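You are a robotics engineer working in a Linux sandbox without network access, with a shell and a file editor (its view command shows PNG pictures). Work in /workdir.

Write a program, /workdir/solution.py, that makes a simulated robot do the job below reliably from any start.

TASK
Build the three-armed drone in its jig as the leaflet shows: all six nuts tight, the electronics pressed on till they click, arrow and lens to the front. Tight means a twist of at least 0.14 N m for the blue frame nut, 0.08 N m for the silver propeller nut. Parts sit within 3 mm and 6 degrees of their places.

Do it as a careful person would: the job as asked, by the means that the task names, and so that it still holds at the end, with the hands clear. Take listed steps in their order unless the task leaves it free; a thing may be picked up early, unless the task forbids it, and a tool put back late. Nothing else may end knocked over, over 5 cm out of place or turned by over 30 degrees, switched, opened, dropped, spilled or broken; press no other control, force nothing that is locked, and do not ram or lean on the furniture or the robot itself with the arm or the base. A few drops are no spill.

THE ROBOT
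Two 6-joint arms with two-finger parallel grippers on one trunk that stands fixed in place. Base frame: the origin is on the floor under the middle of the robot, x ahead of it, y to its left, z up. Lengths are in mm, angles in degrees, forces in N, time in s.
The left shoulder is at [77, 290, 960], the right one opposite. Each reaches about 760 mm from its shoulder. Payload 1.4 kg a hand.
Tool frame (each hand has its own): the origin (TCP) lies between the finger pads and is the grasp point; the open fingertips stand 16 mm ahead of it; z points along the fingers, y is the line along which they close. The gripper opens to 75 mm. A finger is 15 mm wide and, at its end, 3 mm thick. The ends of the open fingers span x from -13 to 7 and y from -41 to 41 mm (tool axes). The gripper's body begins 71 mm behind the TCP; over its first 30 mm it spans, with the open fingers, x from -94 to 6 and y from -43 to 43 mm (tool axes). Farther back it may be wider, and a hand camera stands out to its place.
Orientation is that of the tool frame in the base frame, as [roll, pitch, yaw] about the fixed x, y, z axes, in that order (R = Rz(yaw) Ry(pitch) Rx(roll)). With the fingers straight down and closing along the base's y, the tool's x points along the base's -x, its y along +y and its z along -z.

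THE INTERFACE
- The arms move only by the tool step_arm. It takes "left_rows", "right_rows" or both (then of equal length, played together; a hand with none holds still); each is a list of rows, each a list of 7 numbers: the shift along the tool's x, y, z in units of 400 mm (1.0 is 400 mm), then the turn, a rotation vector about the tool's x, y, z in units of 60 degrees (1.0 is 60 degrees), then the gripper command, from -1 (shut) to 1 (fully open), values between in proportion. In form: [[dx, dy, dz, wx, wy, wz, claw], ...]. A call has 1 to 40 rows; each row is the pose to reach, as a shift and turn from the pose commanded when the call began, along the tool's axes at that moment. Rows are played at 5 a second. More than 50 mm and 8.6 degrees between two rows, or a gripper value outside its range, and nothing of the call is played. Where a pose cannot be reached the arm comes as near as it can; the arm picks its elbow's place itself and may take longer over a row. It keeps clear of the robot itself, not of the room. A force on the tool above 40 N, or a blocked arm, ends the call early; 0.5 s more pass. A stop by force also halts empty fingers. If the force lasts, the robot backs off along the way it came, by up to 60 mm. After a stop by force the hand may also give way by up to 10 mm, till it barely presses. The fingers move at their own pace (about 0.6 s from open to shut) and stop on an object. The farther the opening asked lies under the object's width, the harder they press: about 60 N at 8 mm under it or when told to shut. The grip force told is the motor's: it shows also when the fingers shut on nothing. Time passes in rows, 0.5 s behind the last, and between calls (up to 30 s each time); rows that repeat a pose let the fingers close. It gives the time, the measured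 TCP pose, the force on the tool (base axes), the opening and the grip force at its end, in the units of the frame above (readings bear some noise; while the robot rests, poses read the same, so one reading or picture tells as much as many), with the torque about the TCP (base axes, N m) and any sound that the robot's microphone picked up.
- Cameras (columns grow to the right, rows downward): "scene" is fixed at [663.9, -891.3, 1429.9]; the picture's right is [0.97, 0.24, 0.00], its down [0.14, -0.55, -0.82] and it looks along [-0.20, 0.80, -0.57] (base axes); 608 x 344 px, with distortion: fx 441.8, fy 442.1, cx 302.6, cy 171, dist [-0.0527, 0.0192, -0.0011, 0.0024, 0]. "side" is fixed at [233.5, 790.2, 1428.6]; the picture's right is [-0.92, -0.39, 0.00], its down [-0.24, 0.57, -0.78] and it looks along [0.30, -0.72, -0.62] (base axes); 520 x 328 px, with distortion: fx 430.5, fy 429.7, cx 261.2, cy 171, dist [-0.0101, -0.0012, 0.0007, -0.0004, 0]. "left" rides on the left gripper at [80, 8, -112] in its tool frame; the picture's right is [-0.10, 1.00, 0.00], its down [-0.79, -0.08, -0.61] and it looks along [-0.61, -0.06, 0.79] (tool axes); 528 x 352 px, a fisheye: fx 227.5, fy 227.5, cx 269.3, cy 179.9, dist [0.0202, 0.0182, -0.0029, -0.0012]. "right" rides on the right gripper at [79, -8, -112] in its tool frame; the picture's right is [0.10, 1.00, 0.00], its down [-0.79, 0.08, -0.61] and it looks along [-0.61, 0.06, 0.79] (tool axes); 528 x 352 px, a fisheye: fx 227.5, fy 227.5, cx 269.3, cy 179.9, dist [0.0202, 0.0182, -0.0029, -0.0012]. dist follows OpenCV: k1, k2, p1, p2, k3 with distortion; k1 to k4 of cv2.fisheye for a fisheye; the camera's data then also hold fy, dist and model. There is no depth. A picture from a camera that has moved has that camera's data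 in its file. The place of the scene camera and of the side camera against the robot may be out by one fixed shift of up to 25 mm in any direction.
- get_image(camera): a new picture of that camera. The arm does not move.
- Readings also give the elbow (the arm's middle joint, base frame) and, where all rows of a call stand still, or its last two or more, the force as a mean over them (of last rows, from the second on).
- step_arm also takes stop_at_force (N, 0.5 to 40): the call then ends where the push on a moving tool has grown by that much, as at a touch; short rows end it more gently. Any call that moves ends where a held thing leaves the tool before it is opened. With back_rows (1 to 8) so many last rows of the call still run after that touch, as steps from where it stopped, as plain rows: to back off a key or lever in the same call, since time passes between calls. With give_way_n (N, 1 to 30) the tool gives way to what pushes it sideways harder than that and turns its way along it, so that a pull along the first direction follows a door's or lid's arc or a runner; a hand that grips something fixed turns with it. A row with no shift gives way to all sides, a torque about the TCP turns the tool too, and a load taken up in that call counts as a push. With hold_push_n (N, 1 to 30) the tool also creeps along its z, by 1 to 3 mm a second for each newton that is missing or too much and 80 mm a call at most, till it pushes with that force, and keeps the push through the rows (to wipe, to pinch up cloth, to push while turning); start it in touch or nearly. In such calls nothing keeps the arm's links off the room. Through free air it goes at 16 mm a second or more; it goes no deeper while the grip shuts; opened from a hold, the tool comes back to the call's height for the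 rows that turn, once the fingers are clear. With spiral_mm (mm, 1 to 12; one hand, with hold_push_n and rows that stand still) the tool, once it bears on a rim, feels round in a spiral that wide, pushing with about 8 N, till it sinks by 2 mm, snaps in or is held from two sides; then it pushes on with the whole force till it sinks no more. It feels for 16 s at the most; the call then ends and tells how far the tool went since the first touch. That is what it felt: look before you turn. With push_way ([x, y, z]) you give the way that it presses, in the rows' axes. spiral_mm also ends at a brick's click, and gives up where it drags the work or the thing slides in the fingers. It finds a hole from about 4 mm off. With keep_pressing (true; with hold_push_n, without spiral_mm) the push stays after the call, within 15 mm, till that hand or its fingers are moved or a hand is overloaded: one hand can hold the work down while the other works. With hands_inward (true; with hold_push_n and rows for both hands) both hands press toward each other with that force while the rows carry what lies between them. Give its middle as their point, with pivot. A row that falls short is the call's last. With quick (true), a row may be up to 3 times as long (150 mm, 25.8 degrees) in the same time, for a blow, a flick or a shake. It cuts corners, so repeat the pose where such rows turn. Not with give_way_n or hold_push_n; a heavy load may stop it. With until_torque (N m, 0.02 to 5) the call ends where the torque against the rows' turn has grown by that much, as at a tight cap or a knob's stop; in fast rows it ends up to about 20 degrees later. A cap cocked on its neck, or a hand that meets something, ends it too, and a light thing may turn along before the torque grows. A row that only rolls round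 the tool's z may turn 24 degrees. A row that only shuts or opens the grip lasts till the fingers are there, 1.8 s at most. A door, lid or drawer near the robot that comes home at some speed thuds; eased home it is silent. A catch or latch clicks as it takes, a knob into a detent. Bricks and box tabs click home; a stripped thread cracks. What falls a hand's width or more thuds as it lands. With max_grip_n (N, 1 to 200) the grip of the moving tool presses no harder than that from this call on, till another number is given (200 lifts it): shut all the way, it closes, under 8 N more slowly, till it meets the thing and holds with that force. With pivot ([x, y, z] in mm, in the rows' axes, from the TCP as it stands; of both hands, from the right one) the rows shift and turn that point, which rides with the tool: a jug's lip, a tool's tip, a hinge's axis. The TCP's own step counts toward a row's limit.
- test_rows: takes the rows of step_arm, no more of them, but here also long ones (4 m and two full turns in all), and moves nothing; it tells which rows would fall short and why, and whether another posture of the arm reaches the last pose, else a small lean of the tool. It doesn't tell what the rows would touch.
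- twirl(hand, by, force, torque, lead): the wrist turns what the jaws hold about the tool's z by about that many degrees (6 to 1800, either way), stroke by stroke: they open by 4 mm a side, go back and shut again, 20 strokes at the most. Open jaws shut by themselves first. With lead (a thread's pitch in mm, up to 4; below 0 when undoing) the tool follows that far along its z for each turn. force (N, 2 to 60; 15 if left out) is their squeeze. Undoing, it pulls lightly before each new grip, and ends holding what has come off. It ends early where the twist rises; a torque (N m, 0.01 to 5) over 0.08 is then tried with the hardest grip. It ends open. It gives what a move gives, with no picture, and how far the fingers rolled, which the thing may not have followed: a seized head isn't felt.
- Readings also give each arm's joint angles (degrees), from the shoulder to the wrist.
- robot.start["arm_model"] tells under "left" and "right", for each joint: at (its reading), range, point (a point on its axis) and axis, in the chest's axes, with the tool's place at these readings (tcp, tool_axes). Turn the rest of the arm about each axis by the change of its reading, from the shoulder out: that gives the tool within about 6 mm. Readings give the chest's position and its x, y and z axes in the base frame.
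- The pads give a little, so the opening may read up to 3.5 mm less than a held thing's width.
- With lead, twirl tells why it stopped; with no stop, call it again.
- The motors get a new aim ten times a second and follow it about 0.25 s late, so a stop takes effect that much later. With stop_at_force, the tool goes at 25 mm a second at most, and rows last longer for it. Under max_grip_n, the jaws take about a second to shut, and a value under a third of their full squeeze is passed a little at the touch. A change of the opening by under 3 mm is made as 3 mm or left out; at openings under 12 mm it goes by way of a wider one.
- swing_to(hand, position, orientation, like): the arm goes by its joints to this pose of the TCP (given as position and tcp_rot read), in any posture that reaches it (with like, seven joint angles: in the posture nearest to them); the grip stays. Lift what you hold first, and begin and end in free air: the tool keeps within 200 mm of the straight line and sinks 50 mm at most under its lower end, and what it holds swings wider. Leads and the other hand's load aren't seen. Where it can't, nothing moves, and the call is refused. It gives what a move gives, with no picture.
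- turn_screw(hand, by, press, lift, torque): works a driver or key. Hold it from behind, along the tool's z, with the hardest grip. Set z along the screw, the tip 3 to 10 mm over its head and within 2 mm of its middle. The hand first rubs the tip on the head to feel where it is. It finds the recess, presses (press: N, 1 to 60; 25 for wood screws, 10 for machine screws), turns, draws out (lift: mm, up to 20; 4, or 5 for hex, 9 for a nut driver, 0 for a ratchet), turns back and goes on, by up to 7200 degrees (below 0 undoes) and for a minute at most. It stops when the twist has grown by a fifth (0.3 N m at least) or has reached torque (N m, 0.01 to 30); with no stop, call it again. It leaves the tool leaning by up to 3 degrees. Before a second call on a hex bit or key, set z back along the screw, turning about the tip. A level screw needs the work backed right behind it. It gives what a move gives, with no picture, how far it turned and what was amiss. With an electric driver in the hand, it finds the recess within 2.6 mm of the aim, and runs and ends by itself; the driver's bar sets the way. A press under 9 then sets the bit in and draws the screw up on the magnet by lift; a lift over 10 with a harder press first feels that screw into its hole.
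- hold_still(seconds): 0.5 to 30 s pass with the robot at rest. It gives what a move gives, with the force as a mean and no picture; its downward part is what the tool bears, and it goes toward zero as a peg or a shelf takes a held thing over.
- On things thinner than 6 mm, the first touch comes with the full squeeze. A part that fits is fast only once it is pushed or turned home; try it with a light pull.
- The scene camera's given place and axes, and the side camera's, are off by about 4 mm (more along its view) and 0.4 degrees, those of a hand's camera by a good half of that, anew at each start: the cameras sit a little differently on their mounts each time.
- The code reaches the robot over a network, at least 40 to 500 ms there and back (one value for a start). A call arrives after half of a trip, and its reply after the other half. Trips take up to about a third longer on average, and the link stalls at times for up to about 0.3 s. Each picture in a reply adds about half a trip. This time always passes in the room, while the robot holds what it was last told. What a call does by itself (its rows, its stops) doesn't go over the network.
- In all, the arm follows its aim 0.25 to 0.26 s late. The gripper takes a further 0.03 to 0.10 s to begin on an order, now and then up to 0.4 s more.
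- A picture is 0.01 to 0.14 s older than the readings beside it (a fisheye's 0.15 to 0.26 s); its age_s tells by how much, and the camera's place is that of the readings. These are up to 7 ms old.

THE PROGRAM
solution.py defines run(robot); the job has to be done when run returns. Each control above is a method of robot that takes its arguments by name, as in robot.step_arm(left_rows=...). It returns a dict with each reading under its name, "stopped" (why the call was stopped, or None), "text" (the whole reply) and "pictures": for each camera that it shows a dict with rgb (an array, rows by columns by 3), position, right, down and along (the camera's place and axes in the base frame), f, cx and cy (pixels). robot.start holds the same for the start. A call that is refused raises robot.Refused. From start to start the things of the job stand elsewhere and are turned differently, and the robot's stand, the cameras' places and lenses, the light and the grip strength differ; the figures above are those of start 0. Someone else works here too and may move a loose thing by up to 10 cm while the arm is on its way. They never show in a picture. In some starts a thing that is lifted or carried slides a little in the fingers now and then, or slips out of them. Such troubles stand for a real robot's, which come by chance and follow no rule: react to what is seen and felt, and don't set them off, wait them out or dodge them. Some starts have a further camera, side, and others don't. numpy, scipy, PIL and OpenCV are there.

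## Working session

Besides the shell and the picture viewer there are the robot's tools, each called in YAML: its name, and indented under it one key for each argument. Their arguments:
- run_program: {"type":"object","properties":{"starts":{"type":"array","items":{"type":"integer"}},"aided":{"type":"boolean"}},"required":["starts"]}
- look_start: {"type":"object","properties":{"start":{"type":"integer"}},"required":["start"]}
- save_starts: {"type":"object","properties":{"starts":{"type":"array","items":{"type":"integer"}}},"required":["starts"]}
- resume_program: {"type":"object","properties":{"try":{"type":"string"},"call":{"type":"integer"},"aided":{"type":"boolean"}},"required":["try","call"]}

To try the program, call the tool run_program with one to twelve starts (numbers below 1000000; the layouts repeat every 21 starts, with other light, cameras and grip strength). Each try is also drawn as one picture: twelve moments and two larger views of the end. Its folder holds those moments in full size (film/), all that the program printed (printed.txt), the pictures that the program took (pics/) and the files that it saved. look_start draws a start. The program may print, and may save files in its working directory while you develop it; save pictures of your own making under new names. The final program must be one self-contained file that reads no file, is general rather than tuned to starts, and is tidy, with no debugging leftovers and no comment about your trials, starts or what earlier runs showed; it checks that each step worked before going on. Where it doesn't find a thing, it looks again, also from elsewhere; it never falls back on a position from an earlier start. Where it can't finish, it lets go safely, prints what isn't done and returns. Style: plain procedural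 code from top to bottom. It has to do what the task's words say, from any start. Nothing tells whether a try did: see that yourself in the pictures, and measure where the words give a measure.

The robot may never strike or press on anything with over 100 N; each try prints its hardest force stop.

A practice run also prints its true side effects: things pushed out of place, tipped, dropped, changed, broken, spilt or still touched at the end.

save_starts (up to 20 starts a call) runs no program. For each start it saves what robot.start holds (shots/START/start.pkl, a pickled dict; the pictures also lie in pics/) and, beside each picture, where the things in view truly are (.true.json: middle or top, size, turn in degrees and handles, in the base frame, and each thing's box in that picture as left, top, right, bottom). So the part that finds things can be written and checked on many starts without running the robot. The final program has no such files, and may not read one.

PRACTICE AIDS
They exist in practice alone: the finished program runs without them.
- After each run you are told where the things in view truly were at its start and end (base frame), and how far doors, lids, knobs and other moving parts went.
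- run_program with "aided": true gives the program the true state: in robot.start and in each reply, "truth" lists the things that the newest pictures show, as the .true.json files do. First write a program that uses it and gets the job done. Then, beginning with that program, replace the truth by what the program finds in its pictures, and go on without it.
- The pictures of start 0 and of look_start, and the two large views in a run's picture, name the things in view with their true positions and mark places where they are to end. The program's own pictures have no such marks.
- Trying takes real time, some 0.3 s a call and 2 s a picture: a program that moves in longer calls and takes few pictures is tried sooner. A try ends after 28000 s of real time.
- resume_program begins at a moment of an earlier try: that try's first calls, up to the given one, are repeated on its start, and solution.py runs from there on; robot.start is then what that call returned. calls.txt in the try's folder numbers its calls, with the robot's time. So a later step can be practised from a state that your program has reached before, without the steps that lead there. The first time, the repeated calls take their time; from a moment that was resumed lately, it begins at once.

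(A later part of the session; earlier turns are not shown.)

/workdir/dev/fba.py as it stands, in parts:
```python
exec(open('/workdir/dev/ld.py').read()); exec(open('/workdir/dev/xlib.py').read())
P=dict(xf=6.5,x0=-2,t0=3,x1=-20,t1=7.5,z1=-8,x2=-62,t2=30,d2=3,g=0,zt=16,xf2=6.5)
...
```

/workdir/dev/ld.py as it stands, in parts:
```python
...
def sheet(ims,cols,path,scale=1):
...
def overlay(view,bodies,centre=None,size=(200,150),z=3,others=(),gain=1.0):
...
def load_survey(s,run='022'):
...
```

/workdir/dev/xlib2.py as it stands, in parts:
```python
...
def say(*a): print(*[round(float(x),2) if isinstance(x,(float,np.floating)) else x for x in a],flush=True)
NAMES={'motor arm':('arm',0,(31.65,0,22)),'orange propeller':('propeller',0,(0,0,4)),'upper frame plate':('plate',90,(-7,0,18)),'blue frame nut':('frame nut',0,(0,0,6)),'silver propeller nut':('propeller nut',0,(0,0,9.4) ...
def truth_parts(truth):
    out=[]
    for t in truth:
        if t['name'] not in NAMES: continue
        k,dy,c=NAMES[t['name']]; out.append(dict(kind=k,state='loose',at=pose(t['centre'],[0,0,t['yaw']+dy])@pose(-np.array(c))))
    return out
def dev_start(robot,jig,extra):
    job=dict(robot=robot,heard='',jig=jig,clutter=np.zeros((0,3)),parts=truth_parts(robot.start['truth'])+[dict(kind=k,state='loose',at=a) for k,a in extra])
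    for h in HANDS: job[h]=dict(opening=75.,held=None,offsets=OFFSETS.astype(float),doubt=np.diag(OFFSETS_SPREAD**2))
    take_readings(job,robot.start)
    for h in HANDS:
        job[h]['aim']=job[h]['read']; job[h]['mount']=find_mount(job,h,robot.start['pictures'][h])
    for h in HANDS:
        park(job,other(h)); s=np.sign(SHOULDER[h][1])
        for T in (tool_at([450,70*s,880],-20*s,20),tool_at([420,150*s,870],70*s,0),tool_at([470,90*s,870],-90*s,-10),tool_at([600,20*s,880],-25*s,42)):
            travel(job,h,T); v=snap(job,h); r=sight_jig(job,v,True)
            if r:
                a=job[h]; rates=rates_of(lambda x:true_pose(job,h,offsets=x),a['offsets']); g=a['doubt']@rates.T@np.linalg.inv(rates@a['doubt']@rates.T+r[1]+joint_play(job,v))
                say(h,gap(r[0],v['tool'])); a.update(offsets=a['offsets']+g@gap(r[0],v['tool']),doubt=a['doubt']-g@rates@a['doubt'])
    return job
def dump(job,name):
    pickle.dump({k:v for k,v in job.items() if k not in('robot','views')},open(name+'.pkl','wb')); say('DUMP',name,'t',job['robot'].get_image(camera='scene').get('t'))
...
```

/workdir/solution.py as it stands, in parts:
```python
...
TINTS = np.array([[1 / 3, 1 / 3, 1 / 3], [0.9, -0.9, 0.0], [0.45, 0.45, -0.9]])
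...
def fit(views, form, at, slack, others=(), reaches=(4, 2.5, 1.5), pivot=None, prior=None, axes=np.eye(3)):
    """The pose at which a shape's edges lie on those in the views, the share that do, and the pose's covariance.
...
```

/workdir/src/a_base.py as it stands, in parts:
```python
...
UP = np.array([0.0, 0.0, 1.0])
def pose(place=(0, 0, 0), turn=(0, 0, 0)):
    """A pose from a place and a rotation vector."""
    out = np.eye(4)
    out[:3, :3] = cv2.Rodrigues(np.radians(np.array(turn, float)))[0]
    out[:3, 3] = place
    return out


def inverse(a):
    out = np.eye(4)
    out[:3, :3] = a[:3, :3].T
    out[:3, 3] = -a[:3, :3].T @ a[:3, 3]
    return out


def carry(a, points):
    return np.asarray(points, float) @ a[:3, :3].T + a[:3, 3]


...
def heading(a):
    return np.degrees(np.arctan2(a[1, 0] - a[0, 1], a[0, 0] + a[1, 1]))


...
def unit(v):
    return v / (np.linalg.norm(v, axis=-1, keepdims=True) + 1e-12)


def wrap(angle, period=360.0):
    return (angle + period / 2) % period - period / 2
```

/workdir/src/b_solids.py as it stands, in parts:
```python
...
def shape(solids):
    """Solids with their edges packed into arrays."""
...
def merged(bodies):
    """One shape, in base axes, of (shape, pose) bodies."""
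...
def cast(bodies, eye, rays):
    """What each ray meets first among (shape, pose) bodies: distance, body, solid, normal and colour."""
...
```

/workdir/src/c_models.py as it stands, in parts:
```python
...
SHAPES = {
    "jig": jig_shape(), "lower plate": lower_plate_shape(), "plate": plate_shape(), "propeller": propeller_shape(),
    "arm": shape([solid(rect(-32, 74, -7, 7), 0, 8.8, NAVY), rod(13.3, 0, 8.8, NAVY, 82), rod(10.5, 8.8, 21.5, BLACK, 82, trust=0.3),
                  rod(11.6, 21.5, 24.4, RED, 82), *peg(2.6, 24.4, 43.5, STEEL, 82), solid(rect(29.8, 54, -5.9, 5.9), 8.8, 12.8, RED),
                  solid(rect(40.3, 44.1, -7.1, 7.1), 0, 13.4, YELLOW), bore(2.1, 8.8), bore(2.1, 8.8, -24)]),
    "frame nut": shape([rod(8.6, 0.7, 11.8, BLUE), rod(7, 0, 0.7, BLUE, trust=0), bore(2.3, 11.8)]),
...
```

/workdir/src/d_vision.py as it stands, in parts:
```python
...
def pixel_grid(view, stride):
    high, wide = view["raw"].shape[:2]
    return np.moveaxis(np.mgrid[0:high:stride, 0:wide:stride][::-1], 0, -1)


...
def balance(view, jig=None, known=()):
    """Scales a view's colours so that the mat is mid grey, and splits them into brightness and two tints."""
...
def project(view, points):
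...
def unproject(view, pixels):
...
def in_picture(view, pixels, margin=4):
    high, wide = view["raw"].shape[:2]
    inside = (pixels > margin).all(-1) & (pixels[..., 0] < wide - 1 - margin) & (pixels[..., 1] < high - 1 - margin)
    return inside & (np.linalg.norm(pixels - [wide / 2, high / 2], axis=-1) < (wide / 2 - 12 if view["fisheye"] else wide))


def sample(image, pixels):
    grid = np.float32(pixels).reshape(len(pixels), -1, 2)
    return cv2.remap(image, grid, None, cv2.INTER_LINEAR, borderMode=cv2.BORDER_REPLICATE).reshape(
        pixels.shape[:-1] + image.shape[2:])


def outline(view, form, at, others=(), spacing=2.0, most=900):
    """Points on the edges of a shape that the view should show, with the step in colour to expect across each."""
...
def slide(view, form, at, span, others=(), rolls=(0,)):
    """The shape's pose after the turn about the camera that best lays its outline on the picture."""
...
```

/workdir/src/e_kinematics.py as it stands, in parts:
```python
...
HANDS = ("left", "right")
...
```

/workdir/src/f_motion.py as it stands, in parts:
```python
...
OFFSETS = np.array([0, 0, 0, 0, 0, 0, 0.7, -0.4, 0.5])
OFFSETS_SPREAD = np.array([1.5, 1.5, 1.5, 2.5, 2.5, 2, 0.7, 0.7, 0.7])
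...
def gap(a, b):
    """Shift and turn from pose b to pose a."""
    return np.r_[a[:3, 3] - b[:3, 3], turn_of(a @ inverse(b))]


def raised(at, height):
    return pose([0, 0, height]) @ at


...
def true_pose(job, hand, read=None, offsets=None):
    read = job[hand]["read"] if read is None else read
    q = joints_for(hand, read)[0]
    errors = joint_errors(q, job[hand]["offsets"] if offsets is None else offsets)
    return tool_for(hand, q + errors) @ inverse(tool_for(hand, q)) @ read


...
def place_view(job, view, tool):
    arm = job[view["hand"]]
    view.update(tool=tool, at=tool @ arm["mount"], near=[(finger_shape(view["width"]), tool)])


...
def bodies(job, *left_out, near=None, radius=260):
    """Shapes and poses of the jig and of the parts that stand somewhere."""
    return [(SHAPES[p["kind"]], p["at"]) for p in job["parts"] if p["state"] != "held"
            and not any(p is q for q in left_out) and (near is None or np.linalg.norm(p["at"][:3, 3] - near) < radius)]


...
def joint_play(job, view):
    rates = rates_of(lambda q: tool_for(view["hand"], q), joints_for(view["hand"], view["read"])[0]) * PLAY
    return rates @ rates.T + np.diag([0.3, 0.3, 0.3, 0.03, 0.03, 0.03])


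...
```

View /tmp/a.png

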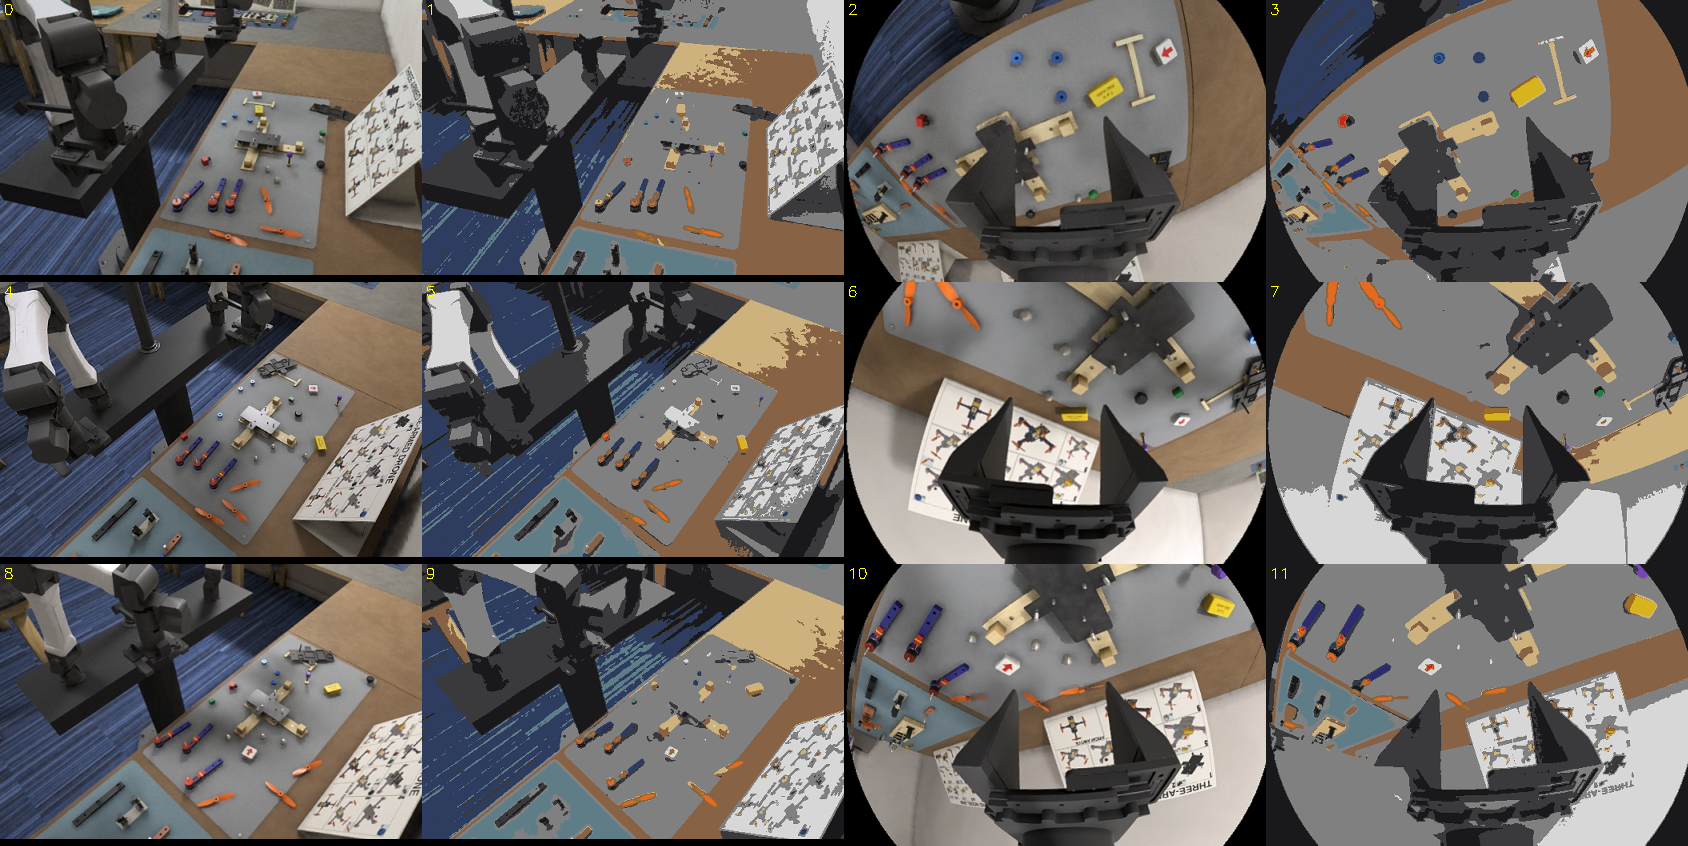

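```bash
cd /workdir; cat > /tmp/j.py <<'E'
exec(open('/workdir/dev/ld.py').read())
import time
from scipy.optimize import least_squares
x=open('/workdir/dev/xlib2.py').read(); exec(x[x.index('NAMES='):x.index('def dev_start')])
JIG=merged([(SHAPES['jig'],np.eye(4)),(SHAPES['lower plate'],np.eye(4))])
J0={0:(475,25,0),1:(474,20,0),2:(472,22,0),4:(475,-80,0),5:(476,20,0),8:(398,60,45),9:(472,-40,0),13:(470,-76,0),16:(474,20,0),17:(522,75,0),18:(430,302,45),19:(474,28,0)}
def sight(view,at,wide):
    if len(outline(view,JIG,at)["edge"])<90: return None
    start = slide(view, JIG, at, *((36, (), (-5, -2.5, 0, 2.5, 5)) if wide else (8, ())))
    found, share, cov = fit([view], JIG, start, [12, 12, 12, 5, 5, 5] if wide else [2, 2, 2, 0.7, 0.7, 0.7], (),(8, 6, 4, 3, 2, 1.5) if wide else (4, 3, 2, 1.5), view["tool"][:3, 3], at)
    return (inverse(found)@view['tool'],6*cov,share) if share>0.5 else None
stats={}
out={}
for s in J0:
    job,V,D=load_survey(s); jig=pose([*J0[s][:2],743],[0,0,J0[s][2]])
    S=[(v,sight(v,jig,True)) for v in V]; print(s,[round(r[2],2) if r else 0 for v,r in S]); S=[(v,r) for v,r in S if r]
    W=[np.linalg.inv(np.linalg.cholesky(r[1]+joint_play(job,v))) for v,r in S]
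    def res(x):
        J=pose([x[0],x[1],743],[0,0,x[2]]); o={'left':x[3:12],'right':x[12:]}
        return np.concatenate([w@gap(J@r[0],true_pose(job,v['hand'],v['read'],o[v['hand']])) for (v,r),w in zip(S,W)]+[(o[h]-OFFSETS)/OFFSETS_SPREAD for h in HANDS])
    R=least_squares(res,np.r_[J0[s],OFFSETS,OFFSETS],loss='soft_l1'); x=R.x; print('  ',x[:3],np.abs(R.fun[:-18]).reshape(-1,6).max(1).round(1))
    job['left']['offsets']=x[3:12]; job['right']['offsets']=x[12:]; job['jig']=pose([x[0],x[1],743],[0,0,x[2]])
    out[s]=(job['jig'],x[3:12],x[12:])
    parts=truth_parts(D['truth']); B=[(JIG,job['jig'])]+[(SHAPES[p['kind']],p['at']) for p in parts]; K=['jig']+[p['kind'] for p in parts]
    for v in V[:6]+V[10:16]:
        place_view(job,v,true_pose(job,v['hand'],v['read'])); balance(v,job['jig'],B)
        for k,(f,a) in enumerate(B):
            if np.linalg.norm(a[:3,3]-v['at'][:3,3])>420 or K[k]=='propeller nut': continue
            if len(outline(v,f,a,B[:k]+B[k+1:])['edge'])<12: continue
            a2=slide(v,f,a,8,B[:k]+B[k+1:]); a2,sh,_=fit([v],f,a2,[5,5,3,3,3,3],B[:k]+B[k+1:])
            if sh<0.55: continue
            c=project(v,carry(a2,f['a'])); lo,hi=np.maximum(c.min(0),0).astype(int),np.minimum(c.max(0),[527,351]).astype(int)
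            if (hi<=lo).any(): continue
            px=np.moveaxis(np.mgrid[lo[1]:hi[1]+1,lo[0]:hi[0]+1][::-1],0,-1)
            far,body,part,n,_=cast([(f,a2)]+v['near']+B[:k]+B[k+1:],v['at'][:3,3],unproject(v,px))
            for col in np.unique(f['colour'],axis=0):
                m=((body==0)&(f['colour'][np.where(body==0,part,0)]==col).all(1)).reshape(px.shape[:2])&in_picture(v,px)
                m=cv2.erode(np.uint8(m),np.ones((2,2)))>0
                if m.sum()>3: stats.setdefault((K[k],tuple(col.astype(int).tolist())),[]).append(v['rgb'][px[m][:,1],px[m][:,0]])
pickle.dump(out,open('/workdir/dev/survey_cal.pkl','wb'))
for k,l in stats.items():
    c=np.concatenate(l); hsv=cv2.cvtColor(np.float32(c)[None],cv2.COLOR_RGB2HSV)[0]; h0=np.degrees(np.angle(np.exp(1j*np.radians(hsv[:,0])).mean())); hsv[:,0]=h0+wrap(hsv[:,0]-h0)
    q=[5,20,50,80,95]; print(k,len(l),'H',np.percentile(hsv[:,0],q).round(),'S',np.percentile(hsv[:,1],q).round(2),'V',np.percentile(hsv[:,2],q).round())
E
time python3 /tmp/j.py
```

```text
0 [np.float64(0.91), np.float64(0.9), np.float64(0.94), np.float64(0.92), np.float64(0.88), 0, np.float64(0.92), np.float64(0.89), np.float64(0.89), np.float64(0.9), np.float64(0.87), np.float64(0.89), np.float64(0.85), np.float64(0.85), np.float64(0.82), 0, np.float64(0.84), np.float64(0.87), np.float64(0.78), np.float64(0.89)]
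   [474.6   28.82   0.21] [1.6 0.5 0.9 1.2 1.  0.6 0.7 0.9 0.8 1.4 0.7 0.5 2.2 0.4 0.5 0.6 1.1 0.8]
1 [np.float64(0.92), np.float64(0.88), np.float64(0.96), np.float64(0.93), np.float64(0.87), 0, np.float64(0.9), np.float64(0.85), np.float64(0.91), np.float64(0.96), np.float64(0.79), np.float64(0.83), np.float64(0.83), np.float64(0.8), np.float64(0.77), 0, np.float64(0.77), np.float64(0.83), np.float64(0.77), np.float64(0.92)]
   [476.67  35.54   1.53] [1.1 0.5 0.8 0.9 0.8 0.5 1.  0.7 1.1 1.1 1.  0.6 0.9 1.4 0.5 0.6 0.6 1.2]
2 [np.float64(0.89), np.float64(0.87), np.float64(0.93), np.float64(0.93), np.float64(0.87), 0, np.float64(0.88), np.float64(0.86), np.float64(0.9), np.float64(0.88), np.float64(0.83), np.float64(0.88), np.float64(0.85), np.float64(0.84), np.float64(0.85), 0, np.float64(0.83), np.float64(0.86), np.float64(0.84), np.float64(0.9)]
   [472.91  22.14  -0.22] [1.2 0.5 0.8 0.7 0.5 0.6 0.9 1.2 0.7 1.8 0.8 2.  0.8 1.4 1.  0.4 1.6 1.3]
4 [np.float64(0.84), np.float64(0.88), np.float64(0.92), np.float64(0.87), np.float64(0.83), 0, np.float64(0.88), np.float64(0.87), np.float64(0.81), np.float64(0.86), np.float64(0.85), np.float64(0.79), np.float64(0.94), np.float64(0.93), np.float64(0.86), np.float64(0.95), np.float64(0.88), np.float64(0.91), np.float64(0.88), 0]
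   [477.03 -66.26   1.56] [1.  0.5 0.9 0.9 0.7 0.5 1.  1.1 1.3 0.7 0.5 0.4 0.5 0.6 0.7 0.4 0.8 0.8]
5 [np.float64(0.9), np.float64(0.89), np.float64(0.93), np.float64(0.92), np.float64(0.87), 0, np.float64(0.89), np.float64(0.9), np.float64(0.92), np.float64(0.92), np.float64(0.88), np.float64(0.92), np.float64(0.84), np.float64(0.87), np.float64(0.87), 0, np.float64(0.86), np.float64(0.87), np.float64(0.83), np.float64(0.92)]
   [475.75  25.02   0.25] [1.4 0.6 0.6 0.7 1.1 0.6 0.6 0.7 1.1 1.1 0.5 0.6 0.5 0.7 0.5 0.6 1.1 0.5]
8 [np.float64(0.84), np.float64(0.84), np.float64(0.86), np.float64(0.88), np.float64(0.77), 0, np.float64(0.85), np.float64(0.9), np.float64(0.85), 0, np.float64(0.83), np.float64(0.77), np.float64(0.83), 0, np.float64(0.9), 0, np.float64(0.76), 0, np.float64(0.77), 0]
   [374.54  68.06  44.91] [0.8 0.6 0.9 0.8 1.1 0.6 0.7 1.8 0.6 0.6 0.9 0.7 0.4 0.5]
9 [np.float64(0.89), np.float64(0.92), np.float64(0.93), np.float64(0.88), np.float64(0.84), 0, np.float64(0.89), np.float64(0.91), np.float64(0.84), np.float64(0.94), np.float64(0.86), np.float64(0.8), np.float64(0.92), np.float64(0.83), np.float64(0.83), 0, np.float64(0.79), np.float64(0.89), np.float64(0.82), 0]
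   [480.34  -5.66   2.7 ] [0.7 0.6 0.5 0.5 0.8 0.4 0.6 0.8 1.  0.8 0.5 0.5 0.8 0.7 0.6 0.6 1.6]
13 [np.float64(0.86), np.float64(0.86), np.float64(0.91), np.float64(0.88), np.float64(0.87), 0, np.float64(0.89), np.float64(0.91), np.float64(0.85), np.float64(0.9), np.float64(0.82), np.float64(0.81), np.float64(0.92), np.float64(0.94), np.float64(0.86), np.float64(0.94), np.float64(0.9), np.float64(0.89), np.float64(0.88), 0]
   [473.26 -77.06  -0.08] [2.  0.6 1.1 0.8 0.7 0.7 0.9 1.4 1.4 1.  0.6 0.5 1.  0.5 0.6 0.6 0.7 0.7]
16 [np.float64(0.91), np.float64(0.9), np.float64(0.93), np.float64(0.92), np.float64(0.87), 0, np.float64(0.9), np.float64(0.91), np.float64(0.87), np.float64(0.91), np.float64(0.85), np.float64(0.91), np.float64(0.82), np.float64(0.86), np.float64(0.86), 0, np.float64(0.84), np.float64(0.83), np.float64(0.77), np.float64(0.89)]
   [468.38  24.48   0.04] [1.2 0.8 0.9 0.7 0.8 0.7 0.5 1.3 0.9 1.2 0.7 1.  1.4 0.5 0.4 1.1 1.2 0.9]
17 [np.float64(0.86), np.float64(0.9), np.float64(0.89), np.float64(0.93), np.float64(0.91), np.float64(0.87), np.float64(0.9), np.float64(0.9), np.float64(0.91), np.float64(0.93), np.float64(0.85), np.float64(0.9), np.float64(0.75), np.float64(0.85), np.float64(0.79), 0, np.float64(0.84), np.float64(0.95), np.float64(0.76), np.float64(0.83)]
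   [521.63  71.93  -0.38] [0.9 0.4 1.  0.9 0.7 0.5 0.9 1.1 0.7 0.9 0.9 0.7 0.6 0.6 0.4 1.  1.3 0.5 0.7]
18 [np.float64(0.94), np.float64(0.88), np.float64(0.87), 0, 0, 0, np.float64(0.89), np.float64(0.79), 0, 0, np.float64(0.99), np.float64(0.86), np.float64(0.87), np.float64(0.79), 0, 0, np.float64(0.83), 0, 0, np.float64(0.86)]
   [424.57 312.34  44.21] [0.5 0.5 0.6 0.8 0.6 0.7 0.6 0.9 0.3 0.7 0.7]
19 [np.float64(0.86), np.float64(0.89), np.float64(0.91), np.float64(0.9), np.float64(0.82), 0, np.float64(0.91), np.float64(0.87), np.float64(0.9), np.float64(0.87), np.float64(0.8), np.float64(0.86), np.float64(0.76), np.float64(0.8), np.float64(0.83), 0, np.float64(0.78), np.float64(0.83), np.float64(0.74), np.float64(0.87)]
   [477.24  14.92  -1.12] [1.4 0.8 0.6 1.3 1.5 0.5 1.3 0.9 0.8 1.  0.6 0.4 0.7 0.9 0.7 0.8 0.4 0.8]
('frame nut', (35, 95, 180)) 145 H [-144. -141. -141. -140. -138.] S [0.42 0.54 0.62 0.65 0.68] V [ 73. 108. 143. 179. 231.]
('controller', (195, 40, 35)) 42 H [2. 3. 4. 5. 6.] S [0.51 0.66 0.74 0.79 0.81] V [154. 169. 182. 194. 207.]
('controller', (215, 215, 215)) 42 H [-127.    6.   35.   46.  121.] S [0.01 0.03 0.05 0.08 0.16] V [ 94. 154. 200. 217. 234.]
('battery', (215, 180, 30)) 45 H [46. 47. 49. 51. 53.] S [0.6  0.72 0.81 0.88 0.93] V [ 93. 150. 195. 213. 226.]
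('jig', (58, 58, 60)) 90 H [-70.  -7.  20.  36.  55.] S [0.02 0.03 0.05 0.08 0.13] V [41. 48. 55. 62. 69.]
('jig', (135, 135, 130)) 86 H [-22.  32.  38.  41.  46.] S [0.06 0.1  0.14 0.2  0.29] V [ 27.  54.  85. 120. 140.]
('jig', (160, 160, 160)) 85 H [-28.  27.  36.  43.  63.] S [0.01 0.04 0.08 0.13 0.19] V [ 44.  64. 114. 155. 199.]
('jig', (205, 178, 125)) 103 H [36. 38. 39. 41. 45.] S [0.23 0.28 0.32 0.37 0.51] V [ 63. 108. 160. 196. 214.]
('frame nut', (14, 14, 20)) 50 H [-144. -141. -140. -138. -134.] S [0.65 0.71 0.81 0.98 1.  ] V [ 34.  47.  62.  89. 119.]
('camera', (35, 35, 35)) 50 H [-129.   -7.   10.   26.   41.] S [0.02 0.06 0.13 0.28 0.53] V [27. 35. 47. 63. 86.]
('camera', (195, 40, 35)) 52 H [2. 2. 3. 4. 5.] S [0.5  0.64 0.71 0.75 0.79] V [ 68. 107. 166. 197. 215.]
('arm', (25, 25, 27)) 120 H [-113.  -77.   -5.   16.   33.] S [0.05 0.1  0.19 0.33 0.48] V [19. 25. 34. 57. 91.]
('arm', (45, 42, 110)) 154 H [-121. -120. -119. -115.  -13.] S [0.29 0.45 0.53 0.56 0.59] V [ 53.  77. 110. 130. 144.]
('arm', (160, 160, 160)) 128 H [-34.   7.  15.  27.  41.] S [0.03 0.06 0.14 0.25 0.38] V [107. 126. 155. 191. 224.]
('arm', (195, 40, 35)) 140 H [-8.  3.  7.  9. 12.] S [0.51 0.63 0.72 0.78 0.81] V [ 91. 113. 134. 175. 206.]
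('propeller', (230, 105, 35)) 124 H [19. 21. 22. 24. 25.] S [0.56 0.69 0.79 0.85 0.89] V [141. 172. 197. 214. 229.]
('arm', (215, 180, 30)) 108 H [28. 33. 39. 45. 50.] S [0.39 0.54 0.67 0.76 0.83] V [ 99. 169. 207. 231. 253.]
('plate', (25, 25, 27)) 26 H [-23.  18.  31.  40.  57.] S [0.04 0.11 0.23 0.5  0.79] V [ 7. 13. 21. 30. 49.]
('plate', (58, 58, 60)) 36 H [-76. -13.  15.  33.  61.] S [0.02 0.03 0.05 0.07 0.12] V [38. 45. 52. 58. 70.]
('plate', (84, 84, 88)) 33 H [-132.  -83.  -18.   27.   57.] S [0.01 0.02 0.04 0.08 0.21] V [18. 30. 47. 60. 70.]
('plate', (160, 110, 35)) 29 H [35. 36. 38. 39. 40.] S [0.41 0.49 0.6  0.72 0.85] V [ 68.  84. 104. 126. 153.]
('plate', (14, 14, 20)) 22 H [-92.  13.  28.  41. 136.] S [0.02 0.04 0.13 0.27 0.47] V [11. 21. 37. 49. 79.]
('arm', (14, 14, 20)) 59 H [-120. -119. -117. -115. -113.] S [0.49 0.64 0.73 0.84 1.  ] V [24. 33. 47. 65. 78.]
('propeller', (14, 14, 20)) 9 H [ 6. 11. 17. 21. 22.] S [1. 1. 1. 1. 1.] V [ 53.  68.  89. 112. 123.]
real	1m14.257s
user	1m28.145s
sys	0m1.685s
```

```bash
cd /workdir; cat >> dev/ld.py <<'E'
_x=open('/workdir/dev/xlib2.py').read(); exec(_x[_x.index('NAMES='):_x.index('def dev_start')])
def cal_survey(s):
    job,V,D=load_survey(s); job['jig'],job['left']['offsets'],job['right']['offsets']=pickle.load(open('/workdir/dev/survey_cal.pkl','rb'))[s]
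    job['parts']=[dict(kind=k,state='fitted',at=job['jig']) for k in ('jig','lower plate')]
    for v in V: place_view(job,v,true_pose(job,v['hand'],v['read'])); balance(v,job['jig'],bodies(job))
    return job,V,D
E
cat > /tmp/v.py <<'E'
exec(open('/workdir/dev/ld.py').read())
ims=[]
for s in (0,1,2,4,5,9,13,16,17,19):
    job,V,D=cal_survey(s)
    for p in truth_parts(D['truth']):
        if p['kind']!='propeller nut': continue
        c=p['at'][:3,3]+[0,0,8]; o=[]
        for v in V:
            px=project(v,c); ray=unit(c-v['at'][:3,3])
            if in_picture(v,px,14) and cast(v['near'],v['at'][:3,3],ray[None])[1][0]<0: o.append((np.linalg.norm(c-v['at'][:3,3]),v))
        o.sort(key=lambda a:a[0])
        for d,v in (o[0],o[2],o[len(o)//2+1]): ims.append(overlay(v,[],c,(44,44),2.4))
sheet(ims,15,'/tmp/a.png')
E
python3 /tmp/v.py
```

```text
(no output)
```

View /tmp/a.png

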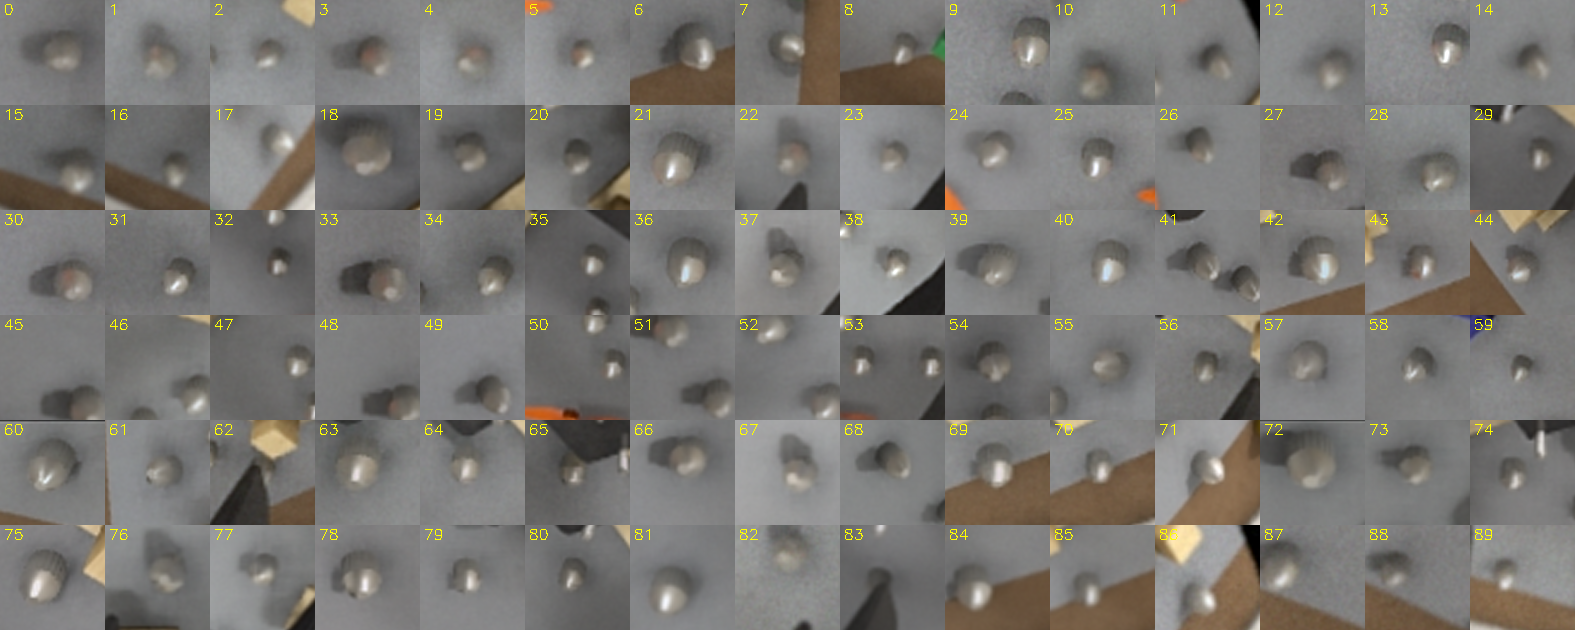

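```bash
cd /workdir; cat > src/g_finding.py <<'E'

# ---------------------------------------------------------------- finding things by their colours

# Ranges of hue, saturation and value.
COLOURS = {"wood": (32, 47, 0.17, 0.5, 115, 999), "blue": (208, 229, 0.38, 1, 75, 999), "navy": (231, 255, 0.3, 1, 35, 999),
           "purple": (256, 290, 0.3, 1, 60, 999), "red": (-12, 12, 0.42, 1, 60, 999), "orange": (13, 29, 0.6, 1, 130, 999),
           "yellow": (43, 58, 0.52, 1, 85, 999), "green": (100, 165, 0.3, 1, 40, 999), "white": (-20, 340, 0, 0.15, 178, 999),
           "dark": (-20, 340, 0, 0.4, 0, 90), "metal": (-20, 340, 0, 0.27, 95, 999)}
CELL = 2.0


def has_colour(rgb, name):
    hue, saturation, value = np.moveaxis(cv2.cvtColor(np.float32(rgb), cv2.COLOR_RGB2HSV), -1, 0)
    a, b, c, d, e, f = COLOURS[name]
    return ((hue - a) % 360 <= b - a) & (c <= saturation) & (saturation <= d) & (e <= value) & (value <= f)


def colour_mask(view, name):
    """The pixels of a colour; metal is told from the mat by being brighter and warmer than its surroundings."""
    if name not in view:
        rgb = cv2.GaussianBlur(view["rgb"], (0, 0), 1.0 if name == "metal" else 0.6)
        view[name] = has_colour(rgb, name)
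        if name == "metal":
            step = (rgb - cv2.medianBlur(np.uint8(np.clip(rgb + 0.5, 0, 255)), 45)) @ np.float32(TINTS.T)
            view[name] &= (step[..., 0] + 3 * step[..., 2] > 14) | (step[..., 2] < -20)
    return np.float32(view[name])


def level_grid(half):
    return np.pad(np.moveaxis(np.mgrid[-half[0]:half[0] + 0.1:CELL, -half[1]:half[1] + 0.1:CELL], 0, -1), ((0, 0), (0, 0), (0, 1)))


def top_view(form, rest):
    """A resting shape as seen from above: for its main colours their name, height and cells, and all of its cells."""
    floor = level_grid([CELL * (np.linalg.norm(carry(rest, form["a"])[:, :2], axis=1).max() // CELL + 5)] * 2)
    far, body, part = (m.reshape(floor.shape[:2]) for m in cast([(form, rest)], 1e5 * UP, unit(floor.reshape(-1, 3) - 1e5 * UP))[:3])
    layers = [(name, has_colour(form["colour"][part], name) & (body >= 0)) for name in COLOURS]
    layers = [(name, own) for name, own in layers if own.sum() > (0.6 if name == "metal" and len(form["solids"]) > 3 else 0.1) * (body >= 0).sum()]
    return [(name, np.median(1e5 - far[own]), np.float32(own)) for name, own in layers], np.float32(body >= 0)


def colour_map(views, name, area, half):
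    """How much the views show a colour at each cell of a level area around a pose."""
    cells, total, weights = carry(area, level_grid(half)), 0, 1e-4
    for view in views:
        to = view["at"][:3, 3] - cells[::3, ::3]
        sharp = (to[..., 2] / np.linalg.norm(to, axis=-1) ** 3 * view["f"][0] ** 2) ** 1.5
        both = cv2.warpAffine(np.float32(np.dstack([project(view, cells[::3, ::3]), sharp])), 3 * np.eye(2, 3), cells.shape[1::-1],
                              borderMode=cv2.BORDER_REPLICATE)
        weight = both[..., 2] * cv2.remap(view["free"], both[..., :2], None, cv2.INTER_LINEAR)
        total, weights = total + weight * sample(colour_mask(view, name), both[..., :2]), weights + weight
    return np.float32(total / weights)


def mark_free(view, known):
    """Marks the pixels that neither the hand nor a known thing covers."""
    pixels = pixel_grid(view, 2)
    free = (cast([*view["near"], *known], view["at"][:3, 3], unproject(view, pixels))[1] < 0).reshape(pixels.shape[:2])
    free = cv2.erode(np.float32(free & in_picture(view, pixels, 0)), np.ones((3, 3)))
    view["free"] = cv2.resize(free, None, fx=2, fy=2, interpolation=cv2.INTER_NEAREST)


def search(views, form, rest, area, half, yaws, count):
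    """The poses in an area at which a shape's colours match the views best, with their scores."""
    layers, whole = top_view(form, rest)
    maps = [colour_map(views, name, raised(area, height), half) for name, height, own in layers]
    ring = cv2.dilate(whole, np.ones((9, 9))) - cv2.dilate(whole, np.ones((3, 3)))
    best = turn = -np.ones_like(maps[0])
    for yaw in yaws:
        spin = cv2.getRotationMatrix2D((len(whole) // 2,) * 2, float(yaw), 1)
        patterns = [cv2.warpAffine(own / own.sum() - 0.8 * ring / ring.sum() - 0.3 * (whole - own) / whole.sum(), spin, own.shape)
                    for name, height, own in layers]
        scores = [cv2.filter2D(seen, -1, pattern, borderType=cv2.BORDER_CONSTANT) for seen, pattern in zip(maps, patterns)]
        score = (np.mean(scores, 0) + np.min(scores, 0)) / 2
        best, turn = np.maximum(score, best), np.where(score > best, yaw, turn)
    peaks = np.argwhere((best == cv2.dilate(best, np.ones((9, 9)))) & (best > 0.1))
    peaks = sorted(map(tuple, peaks), key=lambda cell: -best[cell])[:count]
    return [(best[cell], area @ pose([*(np.array(cell) * CELL - half), 0], [0, 0, turn[cell]]) @ rest) for cell in peaks]
E
python3 - <<'E'
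s=open('/tmp/j.py').read()
s=s[:s.index("    parts=truth_parts")]
s=s.replace("return np.concatenate([w@gap","return np.concatenate([rob(w@gap").replace("o[v['hand']])) for (v,r)","o[v['hand']]))) for (v,r)").replace(",loss='soft_l1'","")
s=s.replace("stats={}","rob=lambda r:r/(1+(r/3)**2)**0.25").replace("print(s,[round(r[2],2) if r else 0 for v,r in S]); ","")
s+='''    parts=truth_parts(D['truth']); B=[(JIG,job['jig'])]; e=[]
    for v in V: place_view(job,v,true_pose(job,v['hand'],v['read'])); balance(v,job['jig'],B)
    print(x[3:12],x[12:])
    for p in parts:
        if p['kind'] not in('frame nut','battery','camera','controller'): continue
        v=min([v for v in V if in_picture(v,project(v,p['at'][:3,3]),20) and project(v,p['at'][:3,3])[1]<140],key=lambda v:np.linalg.norm(v['at'][:3,3]-p['at'][:3,3]),default=None)
        if v is None: continue
        f=SHAPES[p['kind']]; a,sh,_=fit([v],f,slide(v,f,p['at'],25),[25,25,.1,.1,.1,5],prior=p['at']); e.append(gap(a,p['at'])[:2])
    print('   ',s,np.round(e).tolist())
'''
s+="pickle.dump(out,open('/workdir/dev/survey_cal.pkl','wb'))\n"
open('/tmp/j2.py','w').write(s)
E
time python3 /tmp/j2.py
```

```text
   [474.58  28.82   0.21] [1.4 0.5 0.9 1.2 1.  0.6 0.7 0.9 0.8 1.3 0.7 0.5 1.9 0.4 0.5 0.6 1.1 0.8]
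[-0.77 -0.63  0.34 -0.05  3.04  1.03  0.52 -0.38  0.85] [ 0.64 -0.61  0.31 -0.62 -0.64  1.15  0.45 -0.34  0.67]
    0 [[-1.0, 4.0], [-0.0, 4.0], [-0.0, 5.0], [-1.0, 6.0], [-2.0, 4.0], [1.0, 3.0]]
   [476.66  35.42   1.51] [1.  0.5 0.8 0.8 0.8 0.5 0.9 0.7 1.  1.1 0.9 0.6 0.9 1.3 0.5 0.7 0.7 1.2]
[ 2.03 -0.45  0.33  1.24 -0.69 -1.61  0.52 -0.34  0.77] [ 1.6  -0.66  0.12 -2.21 -0.49  0.43  0.45 -0.5   0.82]
    1 [[-3.0, 8.0], [1.0, 6.0], [0.0, 7.0], [-5.0, 15.0], [-2.0, 15.0], [4.0, 4.0]]
   [472.86  22.16  -0.23] [1.1 0.5 0.8 0.6 0.5 0.6 0.9 1.2 0.7 1.7 0.8 1.8 0.8 1.4 1.  0.4 1.4 1.2]
[-0.25 -0.52  0.33 -0.05  0.51 -1.68  0.53 -0.35  0.73] [ 1.48 -0.4   0.31  0.53 -3.56 -5.27  0.59 -0.34  0.82]
    2 [[-1.0, -2.0], [-2.0, -2.0], [-3.0, 1.0], [-3.0, -0.0], [-1.0, -2.0], [-1.0, -3.0]]
   [477.05 -66.32   1.54] [1.  0.6 0.9 0.9 0.6 0.5 1.  1.1 1.2 0.7 0.5 0.4 0.5 0.6 0.6 0.4 0.8 0.8]
[ 1.75  0.1   0.14  1.91 -0.76 -0.01  0.4  -0.5   1.04] [ 1.75 -0.91  0.39 -2.29 -0.85 -1.84  0.66 -0.4   0.62]
    4 [[-2.0, 8.0], [-0.0, 3.0], [2.0, 7.0], [-2.0, 14.0], [-5.0, 13.0], [12.0, 7.0]]
   [475.78  25.     0.24] [1.3 0.7 0.6 0.7 1.1 0.6 0.6 0.7 1.  1.  0.5 0.6 0.5 0.7 0.5 0.6 1.1 0.5]
[ 0.7  -0.64  0.1   0.26 -1.31 -0.71  0.66 -0.21  0.76] [ 0.48 -0.68  0.34 -0.86 -1.04 -1.07  0.6  -0.26  0.5 ]
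    5 [[1.0, 0.0], [1.0, -0.0], [1.0, 2.0], [0.0, 0.0], [-0.0, 2.0], [2.0, -0.0]]
   [374.64  67.89  44.89] [0.8 0.6 0.9 0.7 1.  0.7 0.7 1.6 0.6 0.6 0.9 0.7 0.4 0.5]
[ 0.49 -0.01  0.19  3.07 -1.24  0.14  0.56 -0.18  0.99] [ 0.2  -0.35 -0.19  4.25 -1.36 -0.2   0.63 -0.25  1.06]
    8 [[-16.0, 0.0], [-16.0, -5.0], [-16.0, -0.0], [-15.0, -5.0], [-15.0, -1.0], [-13.0, -2.0]]
   [480.31  -6.     2.67] [0.7 0.6 0.5 0.5 0.8 0.5 0.6 0.8 0.9 0.7 0.5 0.4 0.8 0.7 0.7 0.6 1.5]
[ 2.87  0.18 -0.06  2.54  0.22  0.13  0.42 -0.49  0.96] [ 2.5  -0.84 -0.24 -3.7  -0.12 -0.44  0.66 -0.4   0.67]
    9 [[-1.0, 15.0], [5.0, 11.0], [2.0, 14.0], [2.0, 27.0], [-20.0, 28.0], [1.0, 22.0]]
   [473.3  -77.02  -0.09] [1.8 0.6 1.  0.9 0.7 0.6 0.9 1.3 1.3 1.  0.6 0.5 1.  0.5 0.6 0.6 0.7 0.7]
[-0.07 -0.51  0.16  0.2   0.28 -1.45  0.63 -0.42  0.82] [ 0.9  -0.9   0.75 -0.48 -2.96  1.17  0.55 -0.22  0.67]
    13 [[-1.0, -4.0], [-0.0, -1.0], [-3.0, -1.0], [-2.0, -2.0], [-3.0, -1.0], [-1.0, -3.0]]
   [468.34  24.39   0.04] [1.1 0.8 0.8 0.7 0.8 0.6 0.5 1.3 0.9 1.1 0.7 0.9 1.3 0.5 0.5 1.1 1.1 0.9]
[ 0.31 -0.52  0.52  1.19 -0.66  0.22  0.52 -0.2   0.81] [ 0.48 -0.25 -0.05  1.57 -1.71  0.47  0.48 -0.12  0.65]
    16 [[-7.0, -0.0], [-6.0, -1.0], [-6.0, -2.0], [-7.0, 1.0], [-6.0, 2.0], [-7.0, 0.0]]
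   [521.61  71.91  -0.38] [0.9 0.4 0.9 0.9 0.7 0.5 0.8 1.  0.7 0.9 0.9 0.7 0.6 0.6 0.4 0.9 1.2 0.5 0.6]
[-0.54 -0.86  0.67 -0.04  0.83 -1.98  0.54 -0.29  0.83] [-0.87 -0.18  0.09  1.43  0.36  2.9   0.43 -0.3   0.66]
    17 [[-4.0, -3.0], [-3.0, -3.0], [-1.0, -4.0], [-4.0, -3.0], [-2.0, -3.0], [-3.0, 2.0]]
   [424.68 312.27  44.2 ] [0.5 0.5 0.6 0.8 0.6 0.7 0.6 0.8 0.3 0.7 0.7]
[-0.49 -0.91  0.57 -0.47 -0.73  0.31  0.5  -0.21  0.82] [-0.67 -0.73 -0.23  1.97 -1.16  0.65  0.83 -0.15  0.84]
    18 [[-1.0, -4.0], [-0.0, -3.0], [2.0, -3.0], [-2.0, -5.0]]
   [477.21  14.88  -1.13] [1.3 0.8 0.6 1.3 1.4 0.4 1.2 0.9 0.8 1.  0.6 0.5 0.7 0.8 0.7 0.8 0.4 0.8]
[-0.57 -0.87  0.24 -1.76 -2.    0.33  0.72 -0.55  0.79] [-1.02 -0.56 -0.05  0.89 -0.51 -2.23  0.63 -0.29  0.73]
    19 [[4.0, -6.0], [6.0, -10.0], [1.0, -7.0], [3.0, -11.0], [5.0, -8.0], [-0.0, -9.0]]
real	0m46.733s
user	0m47.728s
sys	0m1.550s
```

```bash
cd /workdir; python3 - <<'E'
s=open('/tmp/j2.py').read()
s=s.replace("for s in J0:","SS={}\nfor s in J0:")
s=s.replace("e.append(gap(a,p['at'])[:2])","e.append(np.r_[a[:2,3],p['at'][:2,3]]) if sh>0.6 else 0")
s=s.replace("    print('   ',s,np.round(e).tolist())\n","""    e=np.array(e); r=least_squares(lambda y:(carry(pose([y[0],y[1],0],[0,0,y[2]]),np.c_[e[:,:2],0*e[:,0]])[:,:2]-e[:,2:]).ravel(),np.zeros(3),loss='soft_l1')
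    true=pose([r.x[0],r.x[1],0],[0,0,r.x[2]])@job['jig']; print('true',s,true[:2,3],heading(true),np.abs(r.fun).max())
    SS[s]=(true,[(v['hand'],v['read'],q[0],w) for (v,q),w in zip(S,W)],D['start']['chest position'],D['start']['chest axes'])
""").replace("    print(x[3:12],x[12:])\n","").replace("; print('  ',x[:3],np.abs(R.fun[:-18]).reshape(-1,6).max(1).round(1))","")
s+="pickle.dump(SS,open('/tmp/SS.pkl','wb'))\n"
open('/tmp/j3.py','w').write(s)
E
python3 /tmp/j3.py; cat > /tmp/j4.py <<'E'
exec(open('/workdir/dev/ld.py').read())
from scipy.optimize import least_squares
SS=pickle.load(open('/tmp/SS.pkl','rb'))
for s,(true,S,cp,ca) in SS.items():
    print(s,cp,np.array(ca)[0])
    for h in HANDS:
        L=[x for x in S if x[0]==h]
        e=np.array([gap(true@q,read) for _,read,q,w in L])
        for extra in (0,1):
            def res(x): return np.concatenate([w@gap(true@q,pose(x[9:12]*extra)@true_pose(None,h,read,x[:9])) for _,read,q,w in L]+[(x[:9]-OFFSETS)/OFFSETS_SPREAD/3,x[9:]/20])
            R=least_squares(res,np.r_[OFFSETS,0,0,0]); print('   ',h[0],extra,R.x.round(1),round(np.mean(R.fun[:-12]**2)**.5,2), e.mean(0).round(1) if extra else '')
E
python3 /tmp/j4.py | sed -n '1,10p;26,35p;41,45p'
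```

```text
true 0 [474.13  24.02] -0.18317607437389336 2.055417698242593
true 1 [474.09  24.64] -0.36278637225512245 2.7081880672091785
true 2 [474.37  23.94] -0.28204188578127093 2.901084273299333
true 4 [474.92 -75.76] -0.13381915485795257 2.4819038469364045
true 5 [474.75  24.08] -0.07120249674542407 1.712968970962919
true 8 [390.23  70.41] 45.31147739714093 3.3994080402501505
true 9 [473.96 -24.95] -0.5746378151576285 1.5596875700953206
true 13 [474.97 -75.11] -0.23063610035889842 1.8654614424832388
true 16 [474.45  24.06] -0.1925280103929197 1.6517746616309097
true 17 [524.46  74.8 ] -0.1539130343300451 3.870200021217414
true 18 [424.96 316.92] 44.88669780207897 1.1164972583850385
true 19 [475.34  24.98] -0.09672272743749959 1.6915832525607044
0 [0.0, 0.1, 960.0] [ 1. -0.  0.]
    l 0 [-1.3 -0.2 -0.1  0.2  3.   0.9  0.6 -0.9  1.   0.   0.   0. ] 0.64 
    l 1 [-0.9 -0.6  0.8 -0.5  3.1  1.3  0.5 -0.6  1.1  0.4 -4.3  2.3] 0.51 [ 0.5 -2.   0.4  3.  -1.1 -1.6]
    r 0 [ 0.2 -1.4  1.6 -1.  -0.6  1.1  0.5 -0.3  0.8  0.   0.   0. ] 0.58 
    r 1 [-0.  -0.5  0.6 -0.9 -0.7  0.9  0.3 -0.3  0.8 -3.5  0.7  1.2] 0.54 [-1.8  0.1  1.1 -0.5 -0.8 -1. ]
1 [-0.0, -0.1, 959.9] [ 1. -0.  0.]
    l 0 [ 0.7  0.9 -1.5  1.9 -0.7 -1.1  0.3 -0.4  0.8  0.   0.   0. ] 0.73 
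    l 1 [ 0.   0.1  0.7  0.4 -0.7 -1.7  0.3 -0.2  0.8  6.2  4.2  4.9] 0.44 [ 0.2  3.3 -1.7 -0.1  1.8  1.6]
    r 0 [ 0.6 -4.   4.9 -3.6 -0.5  1.2  1.3 -1.5  1.4  0.   0.   0. ] 1.02 
    r 1 [ -0.1  -0.1   0.7  -3.   -0.5   0.6   0.4  -0.9   1.1 -13.7   0.9   5. ] 0.53 [-3.4  3.8  3.2  0.4 -2.3 -0.8]
8 [0.0, -0.0, 959.9] [1. 0. 0.]
    l 0 [ 1.5  4.6 -5.3  4.6 -1.1  0.6 -1.2  1.   0.5  0.   0.   0. ] 1.16 
    l 1 [ 0.9 -0.5 -0.2  3.8 -1.2  0.1  0.7 -0.3  1.3 14.7  0.4 -4.7] 0.51 [ 2.   8.2 -3.6  0.4  3.7  0.7]
    r 0 [-0.3  5.6 -6.2  5.8 -1.5 -0.8 -1.8  0.2  1.9  0.   0.   0. ] 1.13 
    r 1 [ 0.8  0.3 -0.8  4.5 -1.4 -0.1  0.3 -0.2  1.6 18.  -1.3  0.1] 0.37 [ 2.8 -5.8  0.7 -2.8  3.1  0.7]
9 [-0.2, -0.0, 959.7] [ 1. -0.  0.]
    l 0 [ 0.6  2.6 -3.3  3.7  0.3  0.9  0.1 -1.   1.2  0.   0.   0. ] 1.0 
    l 1 [-0.4  0.5  0.3  2.2  0.2  0.1  0.4 -0.8  1.2 11.3  4.6  2. ] 0.42 [ 1.7  6.1 -3.2  1.5  2.5 -0.5]
    r 0 [ 0.8 -6.9  7.4 -6.  -0.1  1.   2.4 -1.5  1.6  0.   0.   0. ] 1.65 
    r 1 [ -0.6  -0.7   0.1  -4.   -0.2  -0.3   0.7  -0.6   0.8 -22.4   4.3   1.8] 0.43 [-4.3  6.1  2.9  1.2 -4.  -0.3]
16 [-0.1, 0.1, 959.9] [ 1. -0.  0.]
    l 0 [ 0.5  1.3 -2.   2.  -0.7  0.6  0.1  0.   0.7  0.   0.   0. ] 0.79 
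    l 1 [ 0.1 -0.6  0.6  1.2 -0.7  0.2  0.5 -0.1  0.9  7.5  0.9 -0.5] 0.53 [ 0.1  2.9 -2.3  0.3  1.7 -0.2]
    r 0 [ 0.2  1.5 -2.6  2.3 -1.7  0.4 -0.1  0.7  0.3  0.   0.   0. ] 0.67 
    r 1 [ 0.2 -0.1 -0.8  1.9 -1.7  0.4  0.2  0.7  0.4  5.   1.8 -1.7] 0.51 [-0.3 -3.5 -1.5 -2.3  1.  -0.5]
```

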